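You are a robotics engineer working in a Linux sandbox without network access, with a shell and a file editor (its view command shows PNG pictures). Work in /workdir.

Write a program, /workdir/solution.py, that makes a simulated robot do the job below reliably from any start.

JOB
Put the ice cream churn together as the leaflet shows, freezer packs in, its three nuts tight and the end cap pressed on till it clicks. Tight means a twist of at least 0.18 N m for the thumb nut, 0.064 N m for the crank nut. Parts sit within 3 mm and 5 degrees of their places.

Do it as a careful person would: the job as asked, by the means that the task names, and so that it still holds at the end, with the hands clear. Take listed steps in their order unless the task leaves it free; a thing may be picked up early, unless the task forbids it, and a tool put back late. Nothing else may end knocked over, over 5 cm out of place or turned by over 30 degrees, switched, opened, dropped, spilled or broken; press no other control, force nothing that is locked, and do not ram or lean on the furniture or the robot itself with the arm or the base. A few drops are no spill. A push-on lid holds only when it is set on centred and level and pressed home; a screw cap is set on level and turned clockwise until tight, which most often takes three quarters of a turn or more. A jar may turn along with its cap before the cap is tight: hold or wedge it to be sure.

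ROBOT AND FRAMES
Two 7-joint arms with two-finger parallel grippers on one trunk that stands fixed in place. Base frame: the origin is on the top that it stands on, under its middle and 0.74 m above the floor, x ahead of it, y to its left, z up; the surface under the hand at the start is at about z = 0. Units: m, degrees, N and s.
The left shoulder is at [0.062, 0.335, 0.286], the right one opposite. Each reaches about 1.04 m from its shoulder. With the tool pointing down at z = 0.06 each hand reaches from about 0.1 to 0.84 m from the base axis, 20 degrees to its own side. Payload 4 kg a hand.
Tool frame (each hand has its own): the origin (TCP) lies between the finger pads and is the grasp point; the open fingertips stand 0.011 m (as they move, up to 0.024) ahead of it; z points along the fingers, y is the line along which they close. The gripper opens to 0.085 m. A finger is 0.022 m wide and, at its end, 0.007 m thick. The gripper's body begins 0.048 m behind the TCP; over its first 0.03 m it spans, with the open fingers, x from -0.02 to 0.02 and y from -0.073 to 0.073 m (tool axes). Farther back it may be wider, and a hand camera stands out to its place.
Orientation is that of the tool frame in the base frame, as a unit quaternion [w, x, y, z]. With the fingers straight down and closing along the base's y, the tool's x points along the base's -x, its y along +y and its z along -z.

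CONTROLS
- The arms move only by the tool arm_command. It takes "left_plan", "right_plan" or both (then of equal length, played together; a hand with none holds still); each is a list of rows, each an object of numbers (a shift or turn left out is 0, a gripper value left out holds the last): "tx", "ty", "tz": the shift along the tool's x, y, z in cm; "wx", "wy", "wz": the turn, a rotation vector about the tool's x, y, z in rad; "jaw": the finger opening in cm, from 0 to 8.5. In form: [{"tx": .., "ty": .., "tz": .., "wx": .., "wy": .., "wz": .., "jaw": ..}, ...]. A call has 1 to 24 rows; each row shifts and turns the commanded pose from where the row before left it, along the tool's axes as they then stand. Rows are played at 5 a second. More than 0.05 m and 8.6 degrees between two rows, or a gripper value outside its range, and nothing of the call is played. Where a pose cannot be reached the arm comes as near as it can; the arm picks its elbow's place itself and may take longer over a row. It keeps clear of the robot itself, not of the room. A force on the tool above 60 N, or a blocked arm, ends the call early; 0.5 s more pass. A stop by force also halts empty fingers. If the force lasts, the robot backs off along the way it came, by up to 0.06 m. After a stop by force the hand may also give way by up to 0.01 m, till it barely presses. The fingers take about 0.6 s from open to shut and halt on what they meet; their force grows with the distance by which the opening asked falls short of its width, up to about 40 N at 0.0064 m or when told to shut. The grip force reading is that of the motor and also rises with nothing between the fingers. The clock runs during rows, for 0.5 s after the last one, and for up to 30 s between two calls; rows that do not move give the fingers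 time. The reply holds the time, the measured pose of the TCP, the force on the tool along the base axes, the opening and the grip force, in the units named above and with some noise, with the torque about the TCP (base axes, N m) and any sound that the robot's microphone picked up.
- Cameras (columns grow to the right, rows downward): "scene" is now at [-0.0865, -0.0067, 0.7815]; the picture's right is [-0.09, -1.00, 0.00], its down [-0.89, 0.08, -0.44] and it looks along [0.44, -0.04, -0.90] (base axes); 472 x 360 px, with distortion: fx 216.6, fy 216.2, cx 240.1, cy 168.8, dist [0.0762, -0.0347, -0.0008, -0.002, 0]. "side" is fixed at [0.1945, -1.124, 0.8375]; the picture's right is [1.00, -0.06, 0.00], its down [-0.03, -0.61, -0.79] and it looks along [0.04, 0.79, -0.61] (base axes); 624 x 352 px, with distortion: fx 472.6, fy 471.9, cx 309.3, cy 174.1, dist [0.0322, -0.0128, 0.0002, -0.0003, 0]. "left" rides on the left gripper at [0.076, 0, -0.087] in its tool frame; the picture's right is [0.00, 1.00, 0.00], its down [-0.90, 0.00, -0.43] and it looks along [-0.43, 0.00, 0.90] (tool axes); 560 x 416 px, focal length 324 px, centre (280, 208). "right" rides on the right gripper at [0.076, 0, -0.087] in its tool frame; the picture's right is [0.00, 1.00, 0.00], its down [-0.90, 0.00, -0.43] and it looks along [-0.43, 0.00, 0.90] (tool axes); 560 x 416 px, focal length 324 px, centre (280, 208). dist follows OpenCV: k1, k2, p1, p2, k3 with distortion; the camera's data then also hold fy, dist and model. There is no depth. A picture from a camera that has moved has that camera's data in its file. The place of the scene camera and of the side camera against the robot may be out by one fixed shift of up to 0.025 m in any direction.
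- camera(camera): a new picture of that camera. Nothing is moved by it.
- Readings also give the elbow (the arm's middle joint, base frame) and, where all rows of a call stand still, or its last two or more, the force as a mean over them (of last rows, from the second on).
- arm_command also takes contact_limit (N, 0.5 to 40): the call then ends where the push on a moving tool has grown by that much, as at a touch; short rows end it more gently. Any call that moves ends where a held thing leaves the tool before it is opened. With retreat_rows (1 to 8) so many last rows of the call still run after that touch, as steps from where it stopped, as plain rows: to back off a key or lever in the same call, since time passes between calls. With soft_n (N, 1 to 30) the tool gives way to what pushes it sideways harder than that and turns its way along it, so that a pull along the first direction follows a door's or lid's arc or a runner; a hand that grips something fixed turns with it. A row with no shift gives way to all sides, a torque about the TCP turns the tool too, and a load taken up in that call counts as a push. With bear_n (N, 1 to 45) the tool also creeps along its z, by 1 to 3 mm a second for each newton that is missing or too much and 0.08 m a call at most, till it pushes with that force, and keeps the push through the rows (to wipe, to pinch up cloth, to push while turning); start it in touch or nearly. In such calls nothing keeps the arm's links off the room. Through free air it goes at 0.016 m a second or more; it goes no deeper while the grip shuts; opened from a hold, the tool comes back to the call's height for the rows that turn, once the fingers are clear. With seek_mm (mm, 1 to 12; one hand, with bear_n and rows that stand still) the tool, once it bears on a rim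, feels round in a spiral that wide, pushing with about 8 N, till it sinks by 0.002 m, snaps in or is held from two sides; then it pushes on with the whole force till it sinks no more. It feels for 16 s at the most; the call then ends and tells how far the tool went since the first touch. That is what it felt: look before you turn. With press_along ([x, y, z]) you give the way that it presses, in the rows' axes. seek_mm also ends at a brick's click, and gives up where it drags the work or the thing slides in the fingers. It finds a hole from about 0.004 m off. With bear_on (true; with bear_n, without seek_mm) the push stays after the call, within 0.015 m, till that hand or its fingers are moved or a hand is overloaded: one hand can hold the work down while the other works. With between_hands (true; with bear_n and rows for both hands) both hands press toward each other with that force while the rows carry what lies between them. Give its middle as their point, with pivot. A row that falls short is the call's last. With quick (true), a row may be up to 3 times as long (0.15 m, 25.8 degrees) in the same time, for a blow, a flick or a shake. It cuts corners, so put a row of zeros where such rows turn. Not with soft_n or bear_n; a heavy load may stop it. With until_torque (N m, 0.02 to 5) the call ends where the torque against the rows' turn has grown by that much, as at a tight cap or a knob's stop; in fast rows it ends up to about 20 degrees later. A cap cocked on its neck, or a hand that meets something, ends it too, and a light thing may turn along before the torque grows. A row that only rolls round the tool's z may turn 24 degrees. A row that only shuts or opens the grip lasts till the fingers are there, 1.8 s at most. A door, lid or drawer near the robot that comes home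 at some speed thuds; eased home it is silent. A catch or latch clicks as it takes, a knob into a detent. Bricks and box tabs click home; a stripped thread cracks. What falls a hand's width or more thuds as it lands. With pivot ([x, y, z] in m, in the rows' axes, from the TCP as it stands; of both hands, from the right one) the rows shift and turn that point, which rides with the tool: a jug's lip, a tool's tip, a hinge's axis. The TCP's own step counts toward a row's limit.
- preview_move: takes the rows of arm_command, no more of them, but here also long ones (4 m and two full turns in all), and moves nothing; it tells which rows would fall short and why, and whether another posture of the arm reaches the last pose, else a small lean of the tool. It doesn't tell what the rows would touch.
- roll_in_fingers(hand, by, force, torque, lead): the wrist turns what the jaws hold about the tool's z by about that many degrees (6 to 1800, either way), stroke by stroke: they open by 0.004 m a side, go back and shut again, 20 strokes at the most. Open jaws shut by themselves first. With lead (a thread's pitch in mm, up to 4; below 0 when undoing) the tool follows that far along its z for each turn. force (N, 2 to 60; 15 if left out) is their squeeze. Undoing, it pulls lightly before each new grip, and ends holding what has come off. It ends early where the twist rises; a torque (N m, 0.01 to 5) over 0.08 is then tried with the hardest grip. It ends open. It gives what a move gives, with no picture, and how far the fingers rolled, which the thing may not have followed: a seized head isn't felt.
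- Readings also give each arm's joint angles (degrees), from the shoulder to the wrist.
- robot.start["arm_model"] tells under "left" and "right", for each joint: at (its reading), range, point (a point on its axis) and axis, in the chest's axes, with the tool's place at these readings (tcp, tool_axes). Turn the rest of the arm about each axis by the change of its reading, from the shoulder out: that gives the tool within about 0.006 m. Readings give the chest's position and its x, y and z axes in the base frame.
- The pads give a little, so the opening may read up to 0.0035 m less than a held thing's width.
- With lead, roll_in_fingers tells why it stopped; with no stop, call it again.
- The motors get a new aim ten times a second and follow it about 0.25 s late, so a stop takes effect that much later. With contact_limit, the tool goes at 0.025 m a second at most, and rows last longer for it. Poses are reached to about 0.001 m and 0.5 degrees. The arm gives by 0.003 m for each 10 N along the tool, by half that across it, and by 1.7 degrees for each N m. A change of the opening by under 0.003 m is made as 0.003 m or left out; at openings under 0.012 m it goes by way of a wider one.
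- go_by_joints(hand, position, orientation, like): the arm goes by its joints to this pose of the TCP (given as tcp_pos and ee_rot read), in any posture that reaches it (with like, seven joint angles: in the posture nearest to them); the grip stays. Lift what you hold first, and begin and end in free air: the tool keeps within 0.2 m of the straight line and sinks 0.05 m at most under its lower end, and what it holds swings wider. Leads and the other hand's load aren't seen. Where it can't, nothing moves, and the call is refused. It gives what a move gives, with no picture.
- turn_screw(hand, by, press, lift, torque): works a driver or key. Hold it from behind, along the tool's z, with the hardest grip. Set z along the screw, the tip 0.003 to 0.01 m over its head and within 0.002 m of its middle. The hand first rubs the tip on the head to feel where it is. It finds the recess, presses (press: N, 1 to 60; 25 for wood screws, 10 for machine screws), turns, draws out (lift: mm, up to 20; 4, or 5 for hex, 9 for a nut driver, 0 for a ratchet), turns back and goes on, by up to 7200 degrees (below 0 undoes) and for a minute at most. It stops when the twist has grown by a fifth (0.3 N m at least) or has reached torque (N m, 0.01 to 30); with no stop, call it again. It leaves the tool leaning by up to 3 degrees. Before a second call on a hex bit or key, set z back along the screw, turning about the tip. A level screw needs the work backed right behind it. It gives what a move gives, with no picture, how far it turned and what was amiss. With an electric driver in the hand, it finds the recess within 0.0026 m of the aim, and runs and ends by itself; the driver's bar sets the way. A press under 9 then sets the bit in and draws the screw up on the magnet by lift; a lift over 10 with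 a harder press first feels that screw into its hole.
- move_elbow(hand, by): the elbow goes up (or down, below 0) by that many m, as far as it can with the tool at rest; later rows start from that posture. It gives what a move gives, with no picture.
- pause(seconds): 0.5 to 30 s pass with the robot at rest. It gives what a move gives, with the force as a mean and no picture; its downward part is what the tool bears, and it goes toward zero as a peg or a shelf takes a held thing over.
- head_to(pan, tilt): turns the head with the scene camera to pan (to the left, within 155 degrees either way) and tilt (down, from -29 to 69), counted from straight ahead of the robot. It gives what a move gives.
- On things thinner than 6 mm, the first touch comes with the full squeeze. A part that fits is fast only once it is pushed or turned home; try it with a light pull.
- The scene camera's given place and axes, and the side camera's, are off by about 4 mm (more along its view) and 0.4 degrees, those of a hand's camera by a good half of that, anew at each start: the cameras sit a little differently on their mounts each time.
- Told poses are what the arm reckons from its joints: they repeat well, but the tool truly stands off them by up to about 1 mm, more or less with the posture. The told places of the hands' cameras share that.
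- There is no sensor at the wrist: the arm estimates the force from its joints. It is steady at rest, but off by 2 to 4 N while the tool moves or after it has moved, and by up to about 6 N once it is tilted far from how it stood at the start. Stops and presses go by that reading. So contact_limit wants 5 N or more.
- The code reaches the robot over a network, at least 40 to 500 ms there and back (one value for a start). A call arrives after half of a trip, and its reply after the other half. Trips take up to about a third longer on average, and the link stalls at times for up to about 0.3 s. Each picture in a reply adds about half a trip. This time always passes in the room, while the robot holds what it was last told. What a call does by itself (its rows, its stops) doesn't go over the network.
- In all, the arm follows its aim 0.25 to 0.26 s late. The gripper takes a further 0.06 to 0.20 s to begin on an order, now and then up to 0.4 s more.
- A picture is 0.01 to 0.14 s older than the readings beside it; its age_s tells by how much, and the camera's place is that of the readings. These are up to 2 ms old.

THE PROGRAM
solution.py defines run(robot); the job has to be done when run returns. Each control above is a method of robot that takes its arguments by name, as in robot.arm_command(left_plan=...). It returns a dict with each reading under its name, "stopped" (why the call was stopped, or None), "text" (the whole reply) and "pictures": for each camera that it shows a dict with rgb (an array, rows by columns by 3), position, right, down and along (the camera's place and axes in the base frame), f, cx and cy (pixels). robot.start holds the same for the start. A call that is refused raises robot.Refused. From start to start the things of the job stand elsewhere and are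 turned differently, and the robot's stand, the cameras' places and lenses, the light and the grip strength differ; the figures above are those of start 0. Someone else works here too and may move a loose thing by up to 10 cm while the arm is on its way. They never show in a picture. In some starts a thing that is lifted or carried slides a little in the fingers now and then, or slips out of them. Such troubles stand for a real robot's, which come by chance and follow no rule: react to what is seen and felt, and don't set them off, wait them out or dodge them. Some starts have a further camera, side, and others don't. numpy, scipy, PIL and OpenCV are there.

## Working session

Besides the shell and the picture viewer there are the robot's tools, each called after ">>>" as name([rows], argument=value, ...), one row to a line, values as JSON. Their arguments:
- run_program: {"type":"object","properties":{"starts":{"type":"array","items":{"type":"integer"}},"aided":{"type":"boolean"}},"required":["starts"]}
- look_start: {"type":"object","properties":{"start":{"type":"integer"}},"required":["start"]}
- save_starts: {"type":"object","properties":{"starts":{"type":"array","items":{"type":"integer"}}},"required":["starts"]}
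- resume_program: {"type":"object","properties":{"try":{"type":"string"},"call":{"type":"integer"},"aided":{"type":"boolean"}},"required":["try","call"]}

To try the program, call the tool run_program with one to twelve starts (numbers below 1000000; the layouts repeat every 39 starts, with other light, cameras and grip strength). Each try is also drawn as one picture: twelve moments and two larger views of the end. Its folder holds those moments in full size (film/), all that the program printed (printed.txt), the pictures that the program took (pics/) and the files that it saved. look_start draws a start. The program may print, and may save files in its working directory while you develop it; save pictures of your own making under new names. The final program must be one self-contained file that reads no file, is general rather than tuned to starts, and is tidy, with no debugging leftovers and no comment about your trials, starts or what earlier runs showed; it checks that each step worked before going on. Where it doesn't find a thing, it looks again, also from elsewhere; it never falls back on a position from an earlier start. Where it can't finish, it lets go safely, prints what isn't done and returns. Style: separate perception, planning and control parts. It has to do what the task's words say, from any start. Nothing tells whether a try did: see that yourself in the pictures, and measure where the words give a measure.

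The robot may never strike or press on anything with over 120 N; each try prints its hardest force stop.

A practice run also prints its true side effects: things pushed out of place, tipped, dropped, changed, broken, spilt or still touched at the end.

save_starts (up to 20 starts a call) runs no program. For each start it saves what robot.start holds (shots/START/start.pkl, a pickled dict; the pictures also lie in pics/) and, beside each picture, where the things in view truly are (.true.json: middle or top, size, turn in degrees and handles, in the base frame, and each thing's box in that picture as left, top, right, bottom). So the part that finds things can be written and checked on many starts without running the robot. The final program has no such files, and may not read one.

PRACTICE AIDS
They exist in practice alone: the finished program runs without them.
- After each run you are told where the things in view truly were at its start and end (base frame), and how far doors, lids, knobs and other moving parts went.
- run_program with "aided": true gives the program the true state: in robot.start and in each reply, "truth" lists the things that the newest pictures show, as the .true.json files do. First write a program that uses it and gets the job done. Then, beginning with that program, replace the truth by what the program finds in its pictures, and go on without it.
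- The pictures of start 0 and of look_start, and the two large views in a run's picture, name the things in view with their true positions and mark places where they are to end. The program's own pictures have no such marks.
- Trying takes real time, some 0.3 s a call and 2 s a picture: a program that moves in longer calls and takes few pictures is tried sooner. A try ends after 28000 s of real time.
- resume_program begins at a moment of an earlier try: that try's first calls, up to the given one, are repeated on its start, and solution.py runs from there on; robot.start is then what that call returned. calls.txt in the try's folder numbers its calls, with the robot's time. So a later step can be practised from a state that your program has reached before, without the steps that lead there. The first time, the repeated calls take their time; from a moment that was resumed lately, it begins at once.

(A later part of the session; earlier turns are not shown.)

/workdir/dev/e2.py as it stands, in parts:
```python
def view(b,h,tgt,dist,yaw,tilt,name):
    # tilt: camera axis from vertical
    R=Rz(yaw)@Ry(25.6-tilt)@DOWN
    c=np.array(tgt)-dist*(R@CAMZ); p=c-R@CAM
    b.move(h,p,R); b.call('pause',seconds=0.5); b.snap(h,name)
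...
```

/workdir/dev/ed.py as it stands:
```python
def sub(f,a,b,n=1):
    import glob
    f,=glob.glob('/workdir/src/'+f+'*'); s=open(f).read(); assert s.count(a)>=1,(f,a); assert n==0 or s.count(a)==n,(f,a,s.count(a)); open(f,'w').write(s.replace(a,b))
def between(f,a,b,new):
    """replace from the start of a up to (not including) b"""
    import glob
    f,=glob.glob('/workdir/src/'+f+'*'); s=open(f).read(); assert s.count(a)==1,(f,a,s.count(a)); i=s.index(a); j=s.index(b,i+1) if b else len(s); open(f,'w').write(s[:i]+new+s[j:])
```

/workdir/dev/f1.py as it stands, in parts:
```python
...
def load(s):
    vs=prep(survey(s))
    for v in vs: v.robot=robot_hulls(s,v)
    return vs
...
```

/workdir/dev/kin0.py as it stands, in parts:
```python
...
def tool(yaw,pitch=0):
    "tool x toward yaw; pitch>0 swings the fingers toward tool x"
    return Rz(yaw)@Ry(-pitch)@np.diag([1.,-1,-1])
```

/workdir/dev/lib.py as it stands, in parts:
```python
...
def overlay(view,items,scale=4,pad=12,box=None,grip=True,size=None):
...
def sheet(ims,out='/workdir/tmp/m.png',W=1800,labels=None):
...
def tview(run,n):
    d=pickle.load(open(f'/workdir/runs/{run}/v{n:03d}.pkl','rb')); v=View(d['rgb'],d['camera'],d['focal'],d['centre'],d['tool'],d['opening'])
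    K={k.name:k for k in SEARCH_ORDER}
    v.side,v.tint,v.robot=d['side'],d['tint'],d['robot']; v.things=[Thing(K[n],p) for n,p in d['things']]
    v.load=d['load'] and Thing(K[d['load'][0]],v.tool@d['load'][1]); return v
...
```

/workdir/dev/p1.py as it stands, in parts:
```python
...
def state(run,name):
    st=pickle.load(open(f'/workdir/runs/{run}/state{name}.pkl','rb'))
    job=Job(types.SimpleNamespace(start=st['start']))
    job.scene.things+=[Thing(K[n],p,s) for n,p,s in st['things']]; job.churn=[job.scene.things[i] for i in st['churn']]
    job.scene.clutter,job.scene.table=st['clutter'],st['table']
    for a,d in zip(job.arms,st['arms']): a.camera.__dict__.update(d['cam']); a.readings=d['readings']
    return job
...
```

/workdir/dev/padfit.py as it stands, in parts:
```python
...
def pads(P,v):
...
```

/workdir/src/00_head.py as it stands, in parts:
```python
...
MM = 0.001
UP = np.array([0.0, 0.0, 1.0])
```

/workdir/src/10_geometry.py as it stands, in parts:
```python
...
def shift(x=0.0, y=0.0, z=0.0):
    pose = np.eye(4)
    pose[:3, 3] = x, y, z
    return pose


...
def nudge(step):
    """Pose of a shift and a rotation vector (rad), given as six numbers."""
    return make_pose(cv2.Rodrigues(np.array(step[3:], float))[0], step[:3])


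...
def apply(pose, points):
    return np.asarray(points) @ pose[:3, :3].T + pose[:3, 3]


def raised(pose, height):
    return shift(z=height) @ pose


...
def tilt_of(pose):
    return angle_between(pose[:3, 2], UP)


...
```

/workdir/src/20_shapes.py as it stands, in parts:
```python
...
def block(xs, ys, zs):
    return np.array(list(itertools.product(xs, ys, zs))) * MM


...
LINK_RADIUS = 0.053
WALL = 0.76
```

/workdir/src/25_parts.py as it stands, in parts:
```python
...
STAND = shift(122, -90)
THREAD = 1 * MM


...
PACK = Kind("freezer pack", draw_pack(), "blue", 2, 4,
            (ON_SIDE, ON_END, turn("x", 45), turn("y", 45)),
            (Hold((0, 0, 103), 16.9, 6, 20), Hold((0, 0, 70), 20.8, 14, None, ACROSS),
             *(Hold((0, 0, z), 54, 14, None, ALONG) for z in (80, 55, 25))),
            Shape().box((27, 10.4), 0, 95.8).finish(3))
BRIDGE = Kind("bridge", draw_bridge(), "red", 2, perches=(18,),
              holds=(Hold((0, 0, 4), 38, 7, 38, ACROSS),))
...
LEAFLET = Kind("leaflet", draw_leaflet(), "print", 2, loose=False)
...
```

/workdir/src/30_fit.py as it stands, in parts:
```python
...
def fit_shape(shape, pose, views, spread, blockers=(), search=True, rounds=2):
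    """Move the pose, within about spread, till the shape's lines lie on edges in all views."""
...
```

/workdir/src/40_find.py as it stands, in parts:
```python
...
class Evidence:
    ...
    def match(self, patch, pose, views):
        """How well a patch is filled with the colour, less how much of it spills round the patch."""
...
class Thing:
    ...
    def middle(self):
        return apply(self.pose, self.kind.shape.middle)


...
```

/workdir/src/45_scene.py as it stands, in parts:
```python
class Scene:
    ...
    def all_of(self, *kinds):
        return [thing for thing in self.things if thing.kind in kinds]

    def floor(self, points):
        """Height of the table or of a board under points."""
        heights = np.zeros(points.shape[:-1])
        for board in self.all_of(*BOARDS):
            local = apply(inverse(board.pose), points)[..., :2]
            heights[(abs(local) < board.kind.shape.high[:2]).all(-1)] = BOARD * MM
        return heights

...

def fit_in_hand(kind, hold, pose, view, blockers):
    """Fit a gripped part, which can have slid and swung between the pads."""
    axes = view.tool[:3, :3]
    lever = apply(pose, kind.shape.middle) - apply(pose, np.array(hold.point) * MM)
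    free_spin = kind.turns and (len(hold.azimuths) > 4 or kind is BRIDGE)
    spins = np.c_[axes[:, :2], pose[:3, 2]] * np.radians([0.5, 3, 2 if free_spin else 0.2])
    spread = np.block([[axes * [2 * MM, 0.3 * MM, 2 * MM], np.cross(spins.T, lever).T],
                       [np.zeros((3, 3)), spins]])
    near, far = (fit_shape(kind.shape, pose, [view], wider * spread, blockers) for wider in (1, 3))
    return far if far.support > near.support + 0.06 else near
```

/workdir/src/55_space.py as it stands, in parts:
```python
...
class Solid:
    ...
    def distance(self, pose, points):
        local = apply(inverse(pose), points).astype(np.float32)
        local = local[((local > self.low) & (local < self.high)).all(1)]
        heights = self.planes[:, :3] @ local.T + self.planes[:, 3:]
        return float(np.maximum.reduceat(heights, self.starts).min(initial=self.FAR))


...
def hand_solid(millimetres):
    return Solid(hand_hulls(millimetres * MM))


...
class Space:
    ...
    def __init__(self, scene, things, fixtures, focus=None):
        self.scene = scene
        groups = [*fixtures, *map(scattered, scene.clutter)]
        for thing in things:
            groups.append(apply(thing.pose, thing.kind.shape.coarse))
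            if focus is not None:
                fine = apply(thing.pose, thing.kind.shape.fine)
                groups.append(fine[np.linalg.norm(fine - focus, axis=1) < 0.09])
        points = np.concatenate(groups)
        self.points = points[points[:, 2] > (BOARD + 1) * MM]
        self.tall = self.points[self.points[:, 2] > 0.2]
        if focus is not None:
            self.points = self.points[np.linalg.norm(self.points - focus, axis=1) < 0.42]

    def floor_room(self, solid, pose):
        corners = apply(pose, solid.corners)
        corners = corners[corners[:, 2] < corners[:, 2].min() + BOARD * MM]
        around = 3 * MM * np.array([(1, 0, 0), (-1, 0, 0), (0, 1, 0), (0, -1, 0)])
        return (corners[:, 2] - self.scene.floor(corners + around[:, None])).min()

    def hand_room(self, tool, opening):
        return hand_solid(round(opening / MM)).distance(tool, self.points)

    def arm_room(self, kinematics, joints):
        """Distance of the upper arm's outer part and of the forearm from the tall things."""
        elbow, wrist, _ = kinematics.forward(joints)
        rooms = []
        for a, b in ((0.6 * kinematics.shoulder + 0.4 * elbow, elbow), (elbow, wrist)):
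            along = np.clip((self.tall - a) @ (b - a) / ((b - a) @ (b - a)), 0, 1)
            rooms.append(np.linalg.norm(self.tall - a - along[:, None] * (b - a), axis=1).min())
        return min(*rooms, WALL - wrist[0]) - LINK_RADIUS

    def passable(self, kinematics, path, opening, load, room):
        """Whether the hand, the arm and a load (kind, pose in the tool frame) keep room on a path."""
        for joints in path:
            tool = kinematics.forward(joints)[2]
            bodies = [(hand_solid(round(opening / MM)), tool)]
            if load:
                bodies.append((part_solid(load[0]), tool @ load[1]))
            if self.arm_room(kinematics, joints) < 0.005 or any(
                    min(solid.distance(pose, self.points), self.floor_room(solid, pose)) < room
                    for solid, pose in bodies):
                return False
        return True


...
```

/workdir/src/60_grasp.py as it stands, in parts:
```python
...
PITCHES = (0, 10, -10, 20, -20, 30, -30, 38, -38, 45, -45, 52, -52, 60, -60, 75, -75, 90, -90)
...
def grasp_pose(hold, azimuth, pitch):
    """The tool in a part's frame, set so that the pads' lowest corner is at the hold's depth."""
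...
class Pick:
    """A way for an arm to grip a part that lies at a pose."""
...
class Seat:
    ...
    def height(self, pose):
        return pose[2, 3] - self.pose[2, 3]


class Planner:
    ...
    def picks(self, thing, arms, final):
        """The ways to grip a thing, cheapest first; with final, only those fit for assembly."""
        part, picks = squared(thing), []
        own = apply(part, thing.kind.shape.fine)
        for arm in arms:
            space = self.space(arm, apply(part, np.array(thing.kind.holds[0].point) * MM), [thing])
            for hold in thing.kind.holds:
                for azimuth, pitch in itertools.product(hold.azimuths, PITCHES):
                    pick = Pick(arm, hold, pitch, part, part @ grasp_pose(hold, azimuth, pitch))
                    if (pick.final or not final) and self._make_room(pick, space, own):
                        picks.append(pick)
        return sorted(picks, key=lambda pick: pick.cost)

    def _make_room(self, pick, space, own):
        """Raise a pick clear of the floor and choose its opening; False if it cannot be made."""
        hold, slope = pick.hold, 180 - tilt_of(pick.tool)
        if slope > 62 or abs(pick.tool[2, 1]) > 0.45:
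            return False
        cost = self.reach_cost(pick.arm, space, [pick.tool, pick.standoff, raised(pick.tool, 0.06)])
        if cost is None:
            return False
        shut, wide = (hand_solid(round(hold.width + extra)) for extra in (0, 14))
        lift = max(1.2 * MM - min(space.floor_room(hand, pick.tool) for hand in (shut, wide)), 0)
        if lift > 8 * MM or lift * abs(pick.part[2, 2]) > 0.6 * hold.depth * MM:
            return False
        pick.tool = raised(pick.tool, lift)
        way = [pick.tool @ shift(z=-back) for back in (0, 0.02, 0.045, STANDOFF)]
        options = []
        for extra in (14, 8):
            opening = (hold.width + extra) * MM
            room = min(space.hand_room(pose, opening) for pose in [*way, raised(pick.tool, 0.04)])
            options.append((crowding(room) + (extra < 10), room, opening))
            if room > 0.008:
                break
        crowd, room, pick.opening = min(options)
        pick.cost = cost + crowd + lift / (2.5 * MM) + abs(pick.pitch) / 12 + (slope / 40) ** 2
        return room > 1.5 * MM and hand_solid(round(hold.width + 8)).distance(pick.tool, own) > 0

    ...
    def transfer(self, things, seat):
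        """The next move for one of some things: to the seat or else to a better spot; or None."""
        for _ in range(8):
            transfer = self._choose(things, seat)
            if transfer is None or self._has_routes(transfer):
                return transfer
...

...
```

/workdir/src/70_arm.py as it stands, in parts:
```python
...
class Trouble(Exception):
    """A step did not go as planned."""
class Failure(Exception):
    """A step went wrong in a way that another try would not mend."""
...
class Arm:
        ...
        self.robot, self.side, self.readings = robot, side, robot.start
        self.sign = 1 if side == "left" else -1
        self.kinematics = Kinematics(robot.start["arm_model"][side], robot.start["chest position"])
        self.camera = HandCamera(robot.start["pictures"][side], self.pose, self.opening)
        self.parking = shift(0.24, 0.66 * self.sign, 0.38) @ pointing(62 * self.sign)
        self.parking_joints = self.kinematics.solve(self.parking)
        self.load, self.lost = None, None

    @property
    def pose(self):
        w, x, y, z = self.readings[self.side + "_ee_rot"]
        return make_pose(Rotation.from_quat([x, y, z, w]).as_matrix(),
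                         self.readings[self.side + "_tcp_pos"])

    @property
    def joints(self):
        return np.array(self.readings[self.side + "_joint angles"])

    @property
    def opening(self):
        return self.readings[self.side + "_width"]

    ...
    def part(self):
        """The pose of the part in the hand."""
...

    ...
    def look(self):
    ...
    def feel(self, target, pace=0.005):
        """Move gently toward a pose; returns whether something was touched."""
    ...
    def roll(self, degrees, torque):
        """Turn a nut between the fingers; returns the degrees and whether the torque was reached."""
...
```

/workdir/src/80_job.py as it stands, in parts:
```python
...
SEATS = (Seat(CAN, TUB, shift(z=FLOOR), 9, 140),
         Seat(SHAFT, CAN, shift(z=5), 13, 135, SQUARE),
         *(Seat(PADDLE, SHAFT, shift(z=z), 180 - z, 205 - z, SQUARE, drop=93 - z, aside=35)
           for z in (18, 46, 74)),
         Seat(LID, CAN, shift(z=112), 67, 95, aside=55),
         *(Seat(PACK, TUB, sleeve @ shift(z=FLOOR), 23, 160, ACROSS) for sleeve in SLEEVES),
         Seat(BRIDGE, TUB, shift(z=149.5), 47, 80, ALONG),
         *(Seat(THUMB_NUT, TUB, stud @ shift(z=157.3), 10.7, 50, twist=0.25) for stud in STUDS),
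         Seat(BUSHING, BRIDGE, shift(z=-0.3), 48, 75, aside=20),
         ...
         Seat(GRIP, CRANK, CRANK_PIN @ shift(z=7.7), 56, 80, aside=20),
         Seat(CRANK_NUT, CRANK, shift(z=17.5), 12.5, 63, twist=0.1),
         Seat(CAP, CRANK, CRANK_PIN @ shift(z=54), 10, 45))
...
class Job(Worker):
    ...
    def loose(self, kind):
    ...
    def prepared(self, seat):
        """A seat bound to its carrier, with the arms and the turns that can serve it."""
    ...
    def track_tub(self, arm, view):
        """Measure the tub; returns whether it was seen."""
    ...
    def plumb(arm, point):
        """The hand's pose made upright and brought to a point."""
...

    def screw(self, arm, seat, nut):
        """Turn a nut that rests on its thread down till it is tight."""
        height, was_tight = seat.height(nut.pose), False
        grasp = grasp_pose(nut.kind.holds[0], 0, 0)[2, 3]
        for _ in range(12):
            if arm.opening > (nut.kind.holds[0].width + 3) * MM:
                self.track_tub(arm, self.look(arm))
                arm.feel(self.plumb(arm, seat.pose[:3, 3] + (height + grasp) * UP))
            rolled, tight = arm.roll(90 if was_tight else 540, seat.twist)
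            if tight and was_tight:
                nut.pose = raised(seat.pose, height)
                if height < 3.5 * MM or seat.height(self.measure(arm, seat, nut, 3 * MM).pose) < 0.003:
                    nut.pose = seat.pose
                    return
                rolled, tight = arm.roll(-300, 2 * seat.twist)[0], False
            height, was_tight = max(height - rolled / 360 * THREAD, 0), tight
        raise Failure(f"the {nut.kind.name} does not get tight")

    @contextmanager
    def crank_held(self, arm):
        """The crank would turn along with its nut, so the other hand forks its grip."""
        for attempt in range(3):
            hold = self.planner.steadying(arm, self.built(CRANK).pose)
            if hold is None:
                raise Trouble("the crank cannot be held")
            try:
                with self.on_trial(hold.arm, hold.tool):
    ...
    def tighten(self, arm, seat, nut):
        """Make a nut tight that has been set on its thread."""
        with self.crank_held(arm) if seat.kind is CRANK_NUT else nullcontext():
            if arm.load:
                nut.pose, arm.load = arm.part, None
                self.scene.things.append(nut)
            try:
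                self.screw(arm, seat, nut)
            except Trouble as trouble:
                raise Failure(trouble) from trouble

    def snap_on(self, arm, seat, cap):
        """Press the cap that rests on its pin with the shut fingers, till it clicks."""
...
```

View /workdir/tmp/m.png

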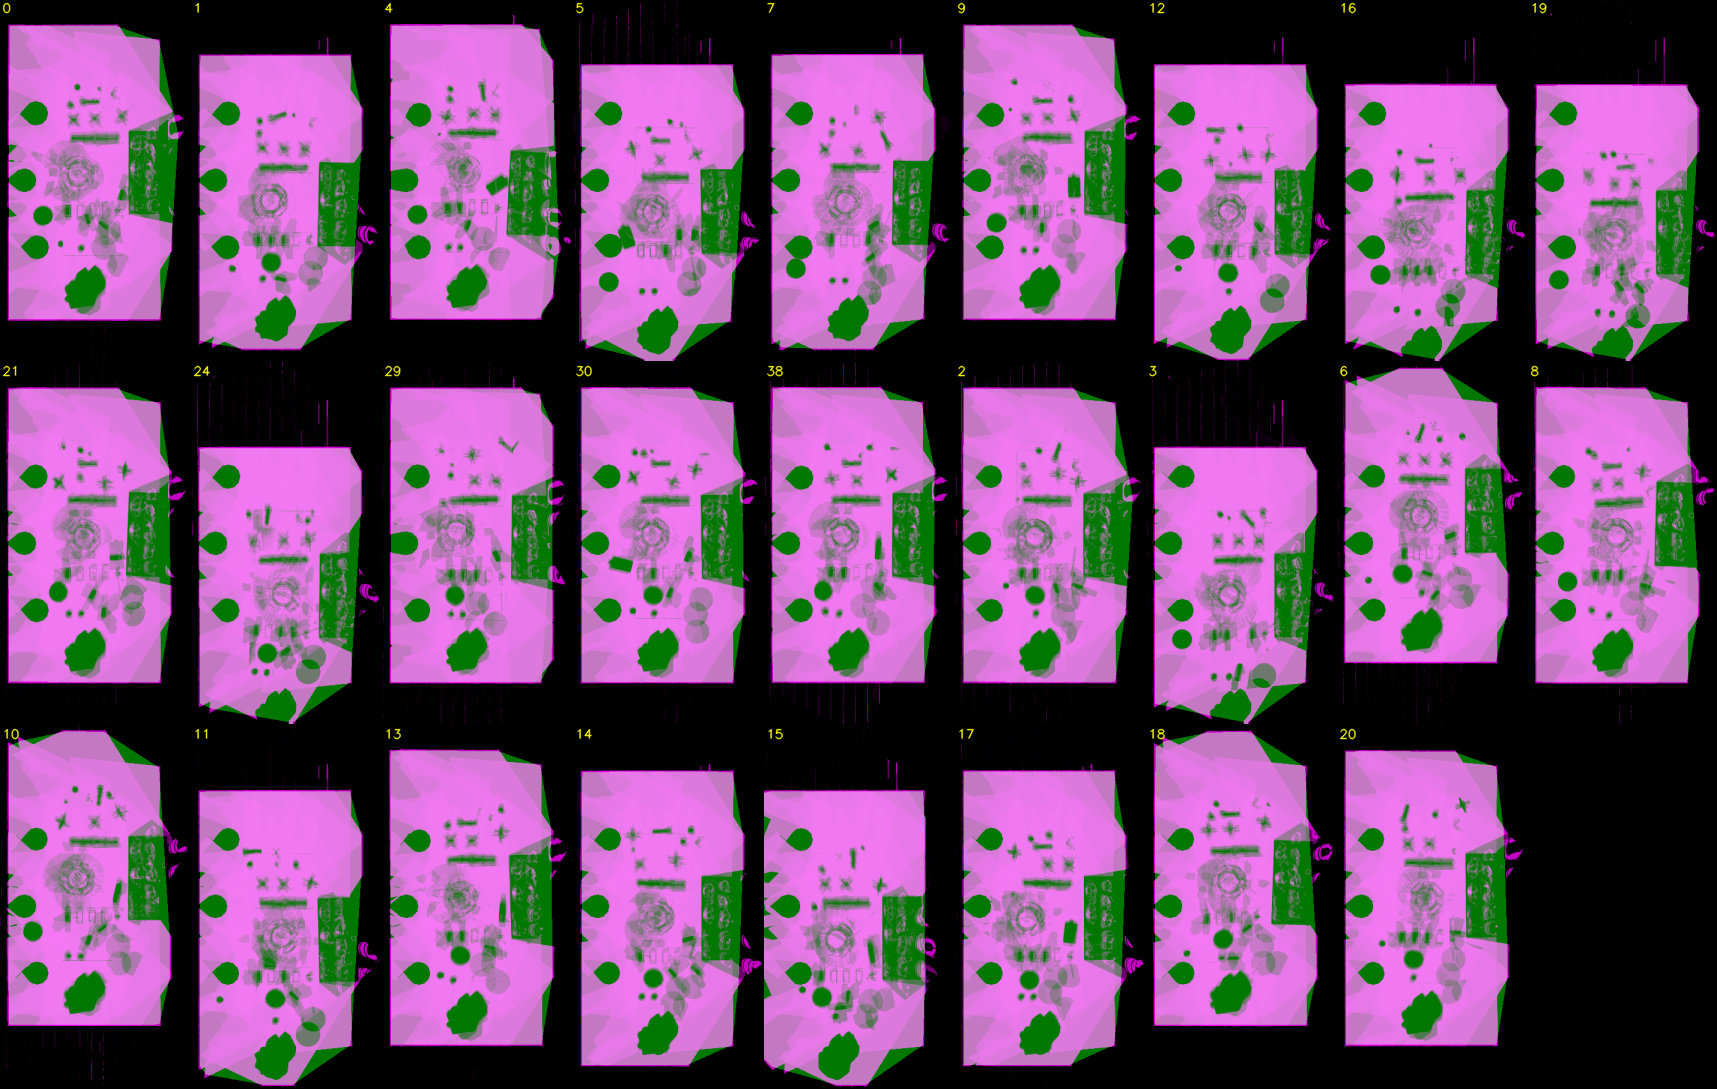

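```bash
cd /workdir; cat > dev/exp_torque.py <<'E'
import numpy as np
from scipy.spatial.transform import Rotation
def yaw(r):
    w,x,y,z=r['right_ee_rot']; m=Rotation.from_quat([x,y,z,w]).as_matrix(); return np.degrees(np.arctan2(m[1,0],m[0,0]))
def run(robot):
    def cmd(rows,**k): return robot.arm_command(right_plan=rows,**k)
    def snd(r): return [l for l in r['text'].split('\n') if 'heard' in l or 'stopped' in l]
    for rep,limit in enumerate((0.27,0.27,0.27,0.5)):
        r=cmd([{'tz':0}]*3); t0=r['right_torque'][2]
        r=cmd([{'jaw':0}]); r=cmd([{'tz':0}]*3); y0=yaw(r); out=[f"shut w{r['right_width']*1000:.1f} f{r['right_finger_force']:.0f} T{r['right_torque'][2]-t0:.2f}"]
        n=0
        while n<22:
            n+=1; r=cmd([{'wz':np.radians(4)},{'tz':0},{'tz':0}]); T=r['right_torque'][2]-t0
            out.append(f"{(y0-yaw(r)+180)%360-180:.0f}:{T:.2f}/{r['right_width']*1000:.1f}"+''.join(snd(r)))
            if abs(T)>limit: break
        r=robot.pause(seconds=3); out.append(f"rest {r['right_torque'][2]-t0:.2f}")
        print(rep,*out)
        cmd([{'jaw':3.8}]); cmd([{'wz':-np.radians(4)}]*n); robot.camera(camera='right')
E
cp dev/exp_torque.py solution.py
```

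```text
(no output)
```

>>> resume_program(try="014_start10", call=312)

```text
start 10: the program ran to its end; ended at 919 s after 84 calls; force stops 0; side effects: none; picture: runs/015_start10/film.png
truly, at the start (base frame, m): churn tub middle [0.27, -0.137, 0.084], turned -87.0 degrees; cream can middle [0.461, 0.235, 0.067], turned -4.0 degrees; dasher shaft middle [0.462, 0.05, 0.101], turned -90.0 degrees; paddle middle [0.194, -0.419, 0.021], turned -154.0 degrees; paddle middle [0.35, -0.418, 0.022], turned -44.0 degrees; paddle middle [0.469, -0.464, 0.022], turned -29.0 degrees; can lid middle [0.048, 0.126, 0.011], turned -75.0 degrees; freezer pack middle [0.22, 0.05, 0.063], turned -90.0 degrees; freezer pack middle [0.387, 0.115, 0.063], turned -39.0 degrees; freezer pack middle [0.463, -0.072, 0.027], turned 101.0 degrees; freezer pack middle [0.323, 0.169, 0.063], turned 108.0 degrees; bridge middle [0.348, -0.323, 0.022], turned 1.0 degrees; bushing middle [0.421, -0.547, 0.017], turned 76.0 degrees; crank middle [0.374, -0.546, 0.04], turned 98.0 degrees; crank grip middle [0.317, -0.53, 0.031], turned 106.0 degrees; thumb nut middle [0.225, 0.25, 0.015], turned -90.0 degrees
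truly, at the end (base frame, m): churn tub middle [0.27, -0.136, 0.084], turned -87.0 degrees; cream can middle [0.271, -0.136, 0.071], turned 46.0 degrees; dasher shaft middle [0.27, -0.136, 0.107], turned -131.0 degrees; paddle middle [0.27, -0.136, 0.105], turned 49.0 degrees; paddle middle [0.27, -0.136, 0.077], turned 47.0 degrees; paddle middle [0.27, -0.136, 0.049], turned 47.0 degrees; can lid middle [0.27, -0.135, 0.135], turned -114.0 degrees; freezer pack middle [0.224, -0.094, 0.067], turned -132.0 degrees; freezer pack middle [0.316, -0.178, 0.067], turned -132.0 degrees; freezer pack middle [0.311, -0.09, 0.067], turned -42.0 degrees; freezer pack middle [0.228, -0.182, 0.067], turned 139.0 degrees; bridge middle [0.269, -0.136, 0.153], turned 93.0 degrees; bushing middle [0.421, -0.547, 0.017], turned 76.0 degrees; crank middle [0.374, -0.546, 0.04], turned 98.0 degrees; crank grip middle [0.317, -0.53, 0.031], turned 106.0 degrees; thumb nut middle [0.264, -0.032, 0.164], turned -126.0 degrees
0 shut w25.2 f32 T-0.03 4:0.03/25.2 8:0.22/25.6 12:0.14/25.6 16:0.17/26.0 20:0.21/26.0 24:-0.20/26.0 28:-0.10/25.6 32:-0.10/25.6 36:0.02/25.2 40:0.18/25.6 44:-0.12/25.6 48:0.25/26.0 52:-0.07/26.0 56:0.05/26.0 60:-0.09/25.6 64:-0.13/25.2 68:0.04/25.2 72:0.03/25.6 76:-0.01/25.6 80:0.10/26.0 84:-0.14/26.0 88:-0.02/25.6 rest -0.09
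1 shut w25.6 f31 T-0.05 4:0.15/25.2 8:0.49/25.2 rest 0.52
2 shut w25.6 f32 T0.02 4:0.14/25.2 7:0.15/25.2 11:0.03/25.6 15:0.13/25.6 19:0.10/26.0 24:0.24/26.0 28:0.01/25.6 32:0.04/25.6 36:0.20/25.2 39:0.30/25.2 rest 0.11
3 shut w25.6 f32 T-0.02 4:-0.16/25.6 7:0.10/25.2 11:0.09/25.6 15:0.25/25.6 19:0.08/26.0 23:0.11/26.0 27:0.04/26.0 32:0.04/25.6 36:-0.06/25.2 39:0.24/25.2 43:0.19/25.6 47:-0.02/25.6 51:0.09/26.0 55:-0.13/26.0 59:-0.07/25.6 63:-0.21/25.6 67:-0.03/25.2 71:0.29/25.2 75:0.17/25.6 79:-0.02/26.0 83:0.03/26.0 87:0.04/26.0 rest 0.01
```

```bash
cd /workdir; cat > dev/exp_torque.py <<'E'
import numpy as np
def run(robot):
    def cmd(rows,**k): return robot.arm_command(right_plan=rows,**k)
    def nut(tag,r=None):
        t=robot.camera(camera='right')['truth']
        n=[x for x in t if x['name']=='thumb nut' and x['centre'][2]>0.1]; b=[x for x in t if x['name']=='churn tub']
        print(tag,[(x['yaw'],x['centre']) for x in n],[x['yaw'] for x in b],r and (r.get('fingers rolled'),r.get('strokes'),(r['stopped'] or '')[-30:],[l for l in r['text'].split('\n') if 'heard' in l]))
    nut('start')
    for tq,f in ((0.1,15),(0.15,15),(0.2,15),(0.25,15),(0.25,15),(0.25,40),(0.3,40),(0.4,40),(0.6,60)):
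        nut(f'roll {tq} {f}',robot.roll_in_fingers(hand='right',by=60,force=f,torque=tq,lead=0.0) if 0 else robot.roll_in_fingers(hand='right',by=60,force=f,torque=tq))
    for k in range(2):
        cmd([{'wz':-np.radians(20)}]*3); cmd([{'jaw':0}]); r=cmd([{'wz':np.radians(20)}]*3); cmd([{'jaw':3.8}]); nut('fast',r)
E
cp dev/exp_torque.py solution.py
```

```text
(no output)
```

>>> resume_program(try="014_start10", call=312, aided=true)

```text
start 10: the program ran to its end; ended at 939 s after 29 calls; force stops 0; side effects: none; picture: runs/016_start10/film.png
truly, at the start (base frame, m): churn tub middle [0.27, -0.137, 0.084], turned -87.0 degrees; cream can middle [0.461, 0.235, 0.067], turned -4.0 degrees; dasher shaft middle [0.462, 0.05, 0.101], turned -90.0 degrees; paddle middle [0.194, -0.419, 0.021], turned -154.0 degrees; paddle middle [0.35, -0.418, 0.022], turned -44.0 degrees; paddle middle [0.469, -0.464, 0.022], turned -29.0 degrees; can lid middle [0.048, 0.126, 0.011], turned -75.0 degrees; freezer pack middle [0.22, 0.05, 0.063], turned -90.0 degrees; freezer pack middle [0.387, 0.115, 0.063], turned -39.0 degrees; freezer pack middle [0.463, -0.072, 0.027], turned 101.0 degrees; freezer pack middle [0.323, 0.169, 0.063], turned 108.0 degrees; bridge middle [0.348, -0.323, 0.022], turned 1.0 degrees; bushing middle [0.421, -0.547, 0.017], turned 76.0 degrees; crank middle [0.374, -0.546, 0.04], turned 98.0 degrees; crank grip middle [0.317, -0.53, 0.031], turned 106.0 degrees; thumb nut middle [0.225, 0.25, 0.015], turned -90.0 degrees
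truly, at the end (base frame, m): churn tub middle [0.27, -0.136, 0.084], turned -87.0 degrees; cream can middle [0.271, -0.136, 0.071], turned 46.0 degrees; dasher shaft middle [0.27, -0.136, 0.107], turned -132.0 degrees; can lid middle [0.27, -0.135, 0.135], turned -114.0 degrees; freezer pack middle [0.224, -0.094, 0.067], turned -132.0 degrees; freezer pack middle [0.316, -0.178, 0.067], turned -132.0 degrees; freezer pack middle [0.311, -0.09, 0.067], turned -42.0 degrees; freezer pack middle [0.228, -0.182, 0.067], turned 139.0 degrees; bridge middle [0.269, -0.136, 0.153], turned 93.0 degrees; bushing middle [0.421, -0.547, 0.017], turned 76.0 degrees; crank middle [0.374, -0.546, 0.04], turned 98.0 degrees; crank grip middle [0.317, -0.53, 0.031], turned 106.0 degrees; thumb nut middle [0.264, -0.032, 0.164], turned -124.0 degrees; thumb nut middle [0.285, 0.25, 0.015], turned -90.0 degrees; crank nut middle [0.254, -0.581, 0.015], turned -170.0 degrees; end cap middle [0.209, -0.52, 0.015], turned -134.0 degrees
start [(-114.0, [0.264, -0.032, 0.164])] [-87.0] None
roll 0.1 15 [(-117.0, [0.264, -0.032, 0.164])] [-87.0] (0.0, 2, 't rose to the torque asked for', [])
roll 0.15 15 [(-121.0, [0.264, -0.032, 0.164])] [-87.0] (2.0, 2, 't rose to the torque asked for', [])
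roll 0.2 15 [(-122.0, [0.264, -0.032, 0.164])] [-87.0] (2.0, 2, 't rose to the torque asked for', [])
roll 0.25 15 [(-122.0, [0.264, -0.032, 0.164])] [-87.0] (0.0, 2, 't rose to the torque asked for', [])
roll 0.25 15 [(-123.0, [0.264, -0.032, 0.164])] [-87.0] (60.0, 3, '', [])
roll 0.25 40 [(-123.0, [0.264, -0.032, 0.164])] [-87.0] (59.0, 2, 't rose to the torque asked for', [])
roll 0.3 40 [(-123.0, [0.264, -0.032, 0.164])] [-87.0] (1.0, 2, 't rose to the torque asked for', [])
roll 0.4 40 [(-123.0, [0.264, -0.032, 0.164])] [-87.0] (60.0, 2, '', [])
roll 0.6 60 [(-124.0, [0.264, -0.032, 0.164])] [-87.0] (60.0, 2, '', [])
fast [(-124.0, [0.264, -0.032, 0.164])] [-87.0] (None, None, '', [])
fast [(-124.0, [0.264, -0.032, 0.164])] [-87.0] (None, None, '', [])
```

```bash
cd /workdir/dev; export OMP_NUM_THREADS=1 OPENBLAS_NUM_THREADS=1; python3 - <<'E'
from ed import *
# wall
sub('20',"WALL = 0.76\n","")
sub('45',"    def floor(self, points):",'''    @property
    def wall(self):
        """How far ahead the wall is, before which the leaflet stands."""
        return min((leaflet.middle[0] + 0.09 for leaflet in self.all_of(LEAFLET)), default=0.7)

    def floor(self, points):''')
sub('55',"        self.scene = scene\n        groups","        self.scene, self.wall = scene, scene.wall\n        groups")
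sub('55',"        return hand_solid(round(opening / MM)).distance(tool, self.points)\n",
'''        hand = hand_solid(round(opening / MM))
        return min(hand.distance(tool, self.points), self.wall_room(hand, tool))
''')
sub('55',"    def hand_room(self",'''    def wall_room(self, solid, pose):
        return self.wall - (solid.corners @ pose[0, :3]).max() - pose[0, 3]

    def hand_room(self''')
sub('55',"min(*rooms, WALL - wrist[0]) - LINK_RADIUS","min(*rooms, self.wall - max(wrist[0], elbow[0])) - LINK_RADIUS")
sub('55',"""                    min(solid.distance(pose, self.points), self.floor_room(solid, pose)) < room
                    for solid, pose in bodies):""","""                    min(solid.distance(pose, self.points), self.floor_room(solid, pose),
                        self.wall_room(solid, pose)) < room for solid, pose in bodies):""")
# gravity lever
sub('60',"        pick.cost = cost + crowd + lift / (2.5 * MM) + abs(pick.pitch) / 12 + (slope / 40) ** 2\n",
"        pick.cost = cost + crowd + lift / (2.5 * MM) + abs(pick.pitch) / 12 + (slope / 40) ** 2\n")
sub('60',"""            for hold in thing.kind.holds:
                for azimuth, pitch in itertools.product(hold.azimuths, PITCHES):
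                    pick = Pick(arm, hold, pitch, part, part @ grasp_pose(hold, azimuth, pitch))
                    if (pick.final or not final) and self._make_room(pick, space, own):
                        picks.append(pick)
""","""            for hold in thing.kind.holds:
                lever = part[:2, :3] @ (np.array(hold.point) * MM - thing.kind.shape.centre)
                sag = (thing.kind is PACK) * np.linalg.norm(lever) / 0.008
                for azimuth, pitch in itertools.product(hold.azimuths, PITCHES):
                    pick = Pick(arm, hold, pitch, part, part @ grasp_pose(hold, azimuth, pitch))
                    if (pick.final or not final) and self._make_room(pick, space, own):
                        pick.cost += sag
                        picks.append(pick)
""")
between('45','def fit_in_hand(',None,'''def fit_in_hand(kind, hold, pose, view, blockers):
    """Fit a gripped part, which can have slid and swung between the pads."""
    axes, pivot = view.tool[:3, :3], apply(pose, np.array(hold.point) * MM)
    free_spin = kind.turns and (len(hold.azimuths) > 4 or kind is BRIDGE)

    def fit(swung, wider):
        start = shift(*pivot) @ nudge(np.r_[0, 0, 0, np.radians(swung) * axes[:, 1]])
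        start = start @ shift(*-pivot) @ pose
        lever = apply(start, kind.shape.middle) - pivot
        spins = np.c_[axes[:, :2], start[:3, 2]] * np.radians([0.5, 3, 2 if free_spin else 0.2])
        spread = np.block([[axes * [2 * MM, 0.3 * MM, 2 * MM], np.cross(spins.T, lever).T],
                           [np.zeros((3, 3)), spins]])
        return fit_shape(kind.shape, start, [view], wider * spread, blockers)

    best = fit(0, 1)
    for swung in (0, 12, -12, 24, -24, 36, -36, 48, -48):
        if not swung or best.support < 0.58:
            other = fit(swung, 2 if swung else 3)
            best = other if other.support > best.support + 0.06 else best
    return best
''')
# screw
between('80','    def screw(','    @contextmanager','''    def recentre(self, arm, seat, nut, height):
        """Set the open fingers round a nut again, which may have dragged the tub along."""
        hold = nut.kind.holds[0]
        if arm.opening < hold.width * MM:
            self.scene.things.remove(nut)
            arm.lost = nut
            raise Trouble(f"the {nut.kind.name} has fallen off")
        self.track_tub(arm, self.look(arm))
        nut.pose = raised(seat.pose, height)
        arm.feel(self.plumb(arm, nut.pose[:3, 3] + grasp_pose(hold, 0, 0)[2, 3] * UP))

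    def screw(self, arm, seat, nut):
        """Turn a nut that rests on its thread down till it is tight; one that jams is backed off."""
        start, turned, jams = seat.height(nut.pose), 0, 0
        for _ in range(12):
            rolled, tight = arm.roll(540, seat.twist)
            turned += rolled
            down = turned / 360 * THREAD > 0.8 * THREAD_LENGTH
            jams = (jams + 1) * (tight and not down)
            if jams == 2:
                turned, jams = max(turned + arm.roll(-400, 2 * seat.twist)[0], 0), 0
            self.recentre(arm, seat, nut, max(start - turned / 360 * THREAD, 0) * (not down))
            if tight and down:
                arm.roll(60, 1.35 * seat.twist)
                return
        raise Failure(f"the {nut.kind.name} does not get tight")

''')
sub('80',"""            try:
                self.screw(arm, seat, nut)
            except Trouble as trouble:
                raise Failure(trouble) from trouble
""","""            try:
                self.screw(arm, seat, nut)
            except Trouble as trouble:
                raise trouble if arm.lost else Failure(trouble)
""")
sub('25',"THREAD = 1 * MM\n","THREAD, THREAD_LENGTH = 1 * MM, 6 * MM\n")
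sub('80',"twist=0.25","twist=0.22"); sub('80',"twist=0.1)","twist=0.09)")
E
cat > tmp1.py <<'E'
from p1 import *
v=tview('014_start15',45)
d=pickle.load(open('/workdir/runs/014_start15/v045.pkl','rb'))
f=fit_in_hand(PACK,PACK.holds[0],v.load.pose,v,[]); print(f.support,f.count,tilt_of(f.pose),tilt_of(v.load.pose))
sheet([overlay(v,[(PACK.shape,f.pose)],size=500)])
job=state('014_start15','10'); print(job.scene.wall); seat=job.prepared(SEATS[9]); t=job.planner.transfer(job.loose(PACK),seat)
print(PACK.holds.index(t.pick.hold),t.pick.pitch,t.cost,t.goal[:3,3])
E
python3 tmp1.py; grep -h inhand ../runs/01[34]_*/log.txt | awk '{print $(NF-1)}' | sort -n | awk '{a[NR]=$1} END{print NR,a[1],a[5],a[10],a[int(NR*.1)],a[int(NR*.25)],a[int(NR*.5)]}'
```

```text
0.6834627058963538 338 12.269562311424338 0.043950285863851954
0.7019415437996458
0 -30 18.979998543601212 [ 0.53    0.52   -0.0005]
477 0.422 0.454 0.49 0.641 0.705 0.754
```

```bash
cd /workdir; python3 - <<'E'
import re,glob,collections
D=collections.defaultdict(list); I=collections.defaultdict(list); L=collections.defaultdict(list)
for f in glob.glob('runs/01[34]_*/log.txt'):
    k=None
    for l in open(f):
        m=re.match(r'== step \d+ (.*) call',l)
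        if m: k=m[1]
        m=re.match(r'  measure v\d+ (.*) \[(.*)\]\[(.*)\] sup (\S+) (\d+)',l)
        if m: D[m[1]].append([*map(float,m[2].split()),float(m[4]),int(m[5])])
        m=re.match(r'  inhand v\d+ \[(.*)\]\[(.*)\] sup (\S+) (\d+)',l)
        if m: I[k].append([float(m[3]),int(m[4])])
        m=re.match(r'  lower (\w+) short (\S+)',l)
        if m: L[k].append((m[1],float(m[2])))
import numpy as np
np.set_printoptions(precision=2,suppress=True,linewidth=200)
for k,v in D.items():
    v=np.array(v); print(k,len(v),'z',np.percentile(v[:,2],[0,10,50,90,100]),'sup',np.percentile(v[:,3],[0,10,50]),'n',np.percentile(v[:,4],[0,50]),'| inhand sup',np.percentile(np.array(I[k])[:,0],[0,10,50]),'| lower',np.percentile([x for t,x in L[k] if t=='True'],[0,50,100]),[x for t,x in L[k] if t!='True'])
E
grep -h TROUBLE runs/014_*/log.txt | sed -E 's/.*TROUBLE [0-9]+ v[0-9]+ //' | cut -c1-70 | sort | uniq -c
```

```text
can 12 z [0.   0.21 0.6  1.07 1.6 ] sup [0.74 0.75 0.85] n [436. 449.] | inhand sup [0.69 0.74 0.83] | lower [-0.3   0.16  1.55] [5.01, 6.93]
shaft 12 z [-1.1  -0.9  -0.5  -0.11  0.1 ] sup [0.68 0.73 0.82] n [166. 172.] | inhand sup [0.63 0.66 0.75] | lower [-2.48  0.18  2.04] []
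paddle 36 z [-1.3 -0.9 -0.3  0.8  1.2] sup [0.53 0.56 0.67] n [178. 222.] | inhand sup [0.57 0.61 0.67] | lower [-1.14  0.01  0.86] [52.8]
lid 12 z [0.   0.21 0.9  1.55 2.3 ] sup [0.71 0.72 0.79] n [233.  258.5] | inhand sup [0.58 0.6  0.67] | lower [-0.3  0.2  1.2] []
freezer pack 47 z [0.   0.3  1.2  2.24 2.7 ] sup [0.56 0.6  0.68] n [ 98. 172.] | inhand sup [0.42 0.48 0.71] | lower [-2.01 -0.56  1.24] [4.76, 18.0]
bridge 11 z [0.2 0.3 0.8 1.2 1.9] sup [0.72 0.76 0.81] n [275. 334.] | inhand sup [0.66 0.71 0.77] | lower [-0.44  0.2   0.64] [17.2, 8.69]
thumb nut 14 z [-2.6  -2.02 -0.15  2.48  5.1 ] sup [0.3  0.55 0.75] n [17. 97.] | inhand sup [0.63 0.73 0.77] | lower [-1.61  5.49  8.56] [8.95, 23.8, 9.65, 12.3, 10.1, 14.1, 17.9, 10.0]
     10 something is in the way on the table
     16 the bushing does not go into its place
      5 the freezer pack slipped out of the fingers
      2 the left arm refused a move: it found no way there; nothing moved
      1 the left arm was stopped: stopped (left hand): the arm was blocked (ha
      1 the left arm was stopped: stopped (left hand): the arm was blocked; th
      3 the lid slipped out of the fingers
      8 the place of the bushing is out of reach
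     22 the place of the thumb nut is out of reach
      4 the right arm refused a move: it found no way there; nothing moved
      1 the right arm was stopped: stopped (right hand): the arm was blocked (
      2 the thumb nut does not get tight
     30 the thumb nut does not go into its place
```

```bash
cd /workdir/dev; export OMP_NUM_THREADS=1 OPENBLAS_NUM_THREADS=1; cat > tmp1.py <<'E'
from p1 import *
job=state('014_start15','10'); th=job.loose(PACK)[0]
for p in job.planner.picks(th,job.arms,False)[:14]: print(p.arm.side,PACK.holds.index(p.hold),p.pitch,round(p.cost,1),round(180-tilt_of(p.tool)))
E
python3 tmp1.py; cd ..; for f in runs/014_*/log.txt; do grep -n -E "TROUBLE.*(slipped|refused|was stopped)" $f | cut -d: -f1 | while read n; do echo "## $f"; sed -n "$((n-2)),$((n+2))p" $f | grep -v refit | cut -c1-210; done; done | grep -v -E "^  (close|update)" | head -90
```

```text
left 1 -90 10.2 1
left 1 90 10.4 1
right 1 -90 10.7 1
left 1 -75 12.3 15
right 1 90 12.3 1
right 1 -75 12.5 15
left 1 75 13.8 15
right 1 75 15.1 15
right 0 -30 16.3 61
left 0 -30 16.4 61
left 0 45 17.2 47
left 0 -38 17.2 53
right 0 -38 17.2 53
left 0 52 17.4 40
## runs/014_start11/log.txt
  grip 254 w 16.7 [-0.1 0.4 0.7][0.4 0.1 -0.2]
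  # 256 go_b r {} F [-0.1 0.2 0.8]  stopped (right hand): the held thing left the tool; the commanded pose is now the measured one
  TROUBLE 256 v46 the freezer pack slipped out of the fingers
  swing right [24.7 31.5 0.3 81.5 -0.6 66.8 -70.9] [54.7 32.7 -0.0 64.0 -0.3 83.0 -97.3]
  found v50 freezer pack [530.7 -143.8 54.8] tilt 0.000558 0.659
## runs/014_start13/log.txt
  grip 224 w 20.8 [-0.2 0.3 -0.1][-0.0 -0.0 -0.1]
  REFUSED go_by_joints it found no way there; nothing moved
  TROUBLE 226 v43 the right arm refused a move: it found no way there; nothing moved
  swing right [20.2 26.4 2.8 96.1 -46.4 57.0 -77.4] [48.3 57.1 -0.0 42.9 -40.3 39.9 53.8]
  inhand v44 [-1.5 0.1 -0.3][0.0 -0.6 -0.0] sup 0.552 320
## runs/014_start13/log.txt
  grip 242 w 16.8 [0.3 -0.3 0.9][0.0 -0.1 -0.3]
  # 243 arm_ r {} F [0.6 0.4 0.9]  stopped in row 4 (right hand): the held thing left the tool; the commanded pose is now the measured one
  TROUBLE 243 v45 the freezer pack slipped out of the fingers
  found v49 freezer pack [590.7 -693.0 27.0] tilt 90.1 0.708
== step 10 freezer pack call 253 t 633 real 1077 rss 209
## runs/014_start13/log.txt
  grip 284 w 16.8 [-0.2 -0.4 0.3][-0.1 -0.1 0.1]
  # 285 arm_ r {} F [-0.7 0.6 1.3]  stopped in row 4 (right hand): the held thing left the tool; the commanded pose is now the measured one
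  TROUBLE 285 v55 the freezer pack slipped out of the fingers
  found v59 freezer pack [553.4 -615.7 27.0] tilt 90 0.7
== step 10 freezer pack call 295 t 730 real 1204 rss 209
## runs/014_start13/log.txt
  grip 310 w 16.8 [0.0 -0.2 0.2][-0.1 -0.0 -0.2]
  REFUSED go_by_joints it found no way there; nothing moved
  TROUBLE 312 v63 the right arm refused a move: it found no way there; nothing moved
  swing right [-63.6 49.0 -1.3 100.9 -67.6 56.3 -38.3] [-50.5 35.6 -0.0 99.1 -54.3 45.7 110.1]
  REFUSED go_by_joints it found no way there; nothing moved
## runs/014_start13/log.txt
  swing right [-63.6 49.0 -1.3 100.9 -67.6 56.3 -38.3] [-50.5 35.6 -0.0 99.1 -54.3 45.7 110.1]
  REFUSED go_by_joints it found no way there; nothing moved
  TROUBLE 313 v63 the right arm refused a move: it found no way there; nothing moved
  swing right [-63.6 49.0 -1.3 100.9 -67.6 56.3 -38.3] [-51.7 42.7 -0.0 84.2 -43.7 62.9 115.8]
  REFUSED go_by_joints it found no way there; nothing moved
## runs/014_start13/log.txt
  swing right [-63.6 49.0 -1.3 100.9 -67.6 56.3 -38.3] [-51.7 42.7 -0.0 84.2 -43.7 62.9 115.8]
  REFUSED go_by_joints it found no way there; nothing moved
  TROUBLE 314 v63 the right arm refused a move: it found no way there; nothing moved
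  swing right [-63.6 49.0 -1.3 100.9 -67.6 56.3 -38.3] [-45.8 30.0 -0.0 110.8 -69.4 28.3 105.8]
  inhand v64 [-1.5 0.1 0.7][1.0 -0.3 -1.3] sup 0.422 199
## runs/014_start14/log.txt
  plan left [183.0 -355.4 22.0] pitch 20 hold 0 cost 9.2 final 0.2s
  REFUSED go_by_joints it found no way there; nothing moved
  TROUBLE 107 v24 the left arm refused a move: it found no way there; nothing moved
  swing left [46.1 13.0 -3.5 105.8 1.5 62.5 20.8] [76.7 40.5 0.0 68.9 -6.6 51.4 18.4]
== step 5 paddle call 107 t 210 real 436 rss 206
## runs/014_start14/log.txt
  plan left [183.0 -355.4 22.0] pitch -20 hold 0 cost 10.9 final 0.2s
  REFUSED go_by_joints it found no way there; nothing moved
  TROUBLE 108 v24 the left arm refused a move: it found no way there; nothing moved
  swing left [46.1 13.0 -3.5 105.8 1.5 62.5 20.8] [76.7 42.1 0.0 71.7 -7.0 47.1 -160.9]
== step 5 paddle call 108 t 210 real 438 rss 206
## runs/014_start15/log.txt
  grip 230 w 16.8 [0.5 -0.6 -0.3][0.0 0.3 0.1]
  # 232 go_b l {} F [-2.2 0.7 -2.9]  the left wrist leant on something, up to 65 N|hardest press of base, trunk or arm so far: 63 N|stops so far: 1|stopped (left hand): the arm was blocked (hand on something ou
  TROUBLE 232 v44 the left arm was stopped: stopped (left hand): the arm was blocked (hand on something outside); the commanded pose is now the measured one
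  swing left [-9.2 41.8 -1.2 55.8 20.7 103.6 43.5] [-8.6 44.7 0.0 51.3 21.1 105.5 45.6]
  # 233 go_b l {} F [-3.5 1.1 -2.2]  the left wrist leant on something, up to 51 N|hardest press of base, trunk or arm so far: 63 N|stops so far: 2|stopped (left hand): the arm was blocked; the commanded pose i
## runs/014_start15/log.txt
  swing left [-9.2 41.8 -1.2 55.8 20.7 103.6 43.5] [-8.6 44.7 0.0 51.3 21.1 105.5 45.6]
  # 233 go_b l {} F [-3.5 1.1 -2.2]  the left wrist leant on something, up to 51 N|hardest press of base, trunk or arm so far: 63 N|stops so far: 2|stopped (left hand): the arm was blocked; the commanded pose i
  TROUBLE 233 v44 the left arm was stopped: stopped (left hand): the arm was blocked; the commanded pose is now the measured one
  swing left [-10.2 45.9 -1.0 59.1 21.1 96.6 42.7] [-10.4 50.2 0.0 63.0 21.0 88.8 41.1]
  # 234 go_b l {} F [-1.5 2.3 -1.8]  hardest press of base, trunk or arm so far: 63 N|stops so far: 2
## runs/014_start17/log.txt
  grip 228 w 16.8 [0.1 -0.0 0.2][-0.1 -0.5 -0.1]
  # 229 arm_ r {} F [0.0 -0.7 -0.1]  stopped in row 6 (right hand): the held thing left the tool; the commanded pose is now the measured one
  TROUBLE 229 v44 the freezer pack slipped out of the fingers
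  found v48 freezer pack [388.9 61.5 10.0] tilt 89.6 0.779
== step 10 freezer pack call 239 t 545 real 915 rss 204
## runs/014_start17/log.txt
  plan left [550.0 480.0 54.8] pitch 0 hold 0 cost 2.4 final 2.4s
  # 256 go_b r {} F [1.9 -5.5 6.7]  stops so far: 1|stopped (right hand): the arm was blocked (hand on something outside); the commanded pose is now the measured one
  TROUBLE 256 v50 the right arm was stopped: stopped (right hand): the arm was blocked (hand on something outside); the commanded pose is now the measured one
  swing right [20.4 36.2 1.6 67.9 -24.2 43.2 33.2] [-3.5 33.7 -0.0 62.9 -17.7 56.2 20.2]
== step 10 freezer pack call 256 t 597 real 992 rss 206
## runs/014_start6/log.txt
  grip 132 w 26.9 [-0.6 0.0 -0.2][0.1 0.1 0.3]
  # 133 arm_ r {} F [-0.1 1.6 -0.8]  stopped in row 4 (right hand): the held thing left the tool; the commanded pose is now the measured one
  TROUBLE 133 v29 the lid slipped out of the fingers
  found v33 lid [210.1 150.5 19.0] tilt 5.57e-05 0.933
== step 6 lid call 143 t 263 real 475 rss 209
## runs/014_start8/log.txt
  grip 139 w 27.6 [0.1 -0.4 -0.4][-0.2 0.2 -0.3]
  # 140 arm_ r {} F [-0.4 0.4 1.2]  stopped in row 4 (right hand): the held thing left the tool; the commanded pose is now the measured one
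  TROUBLE 140 v30 the lid slipped out of the fingers
  found v33 lid [81.6 188.7 11.0] tilt 6.68e-05 0.936
== step 6 lid call 153 t 298 real 567 rss 207
```

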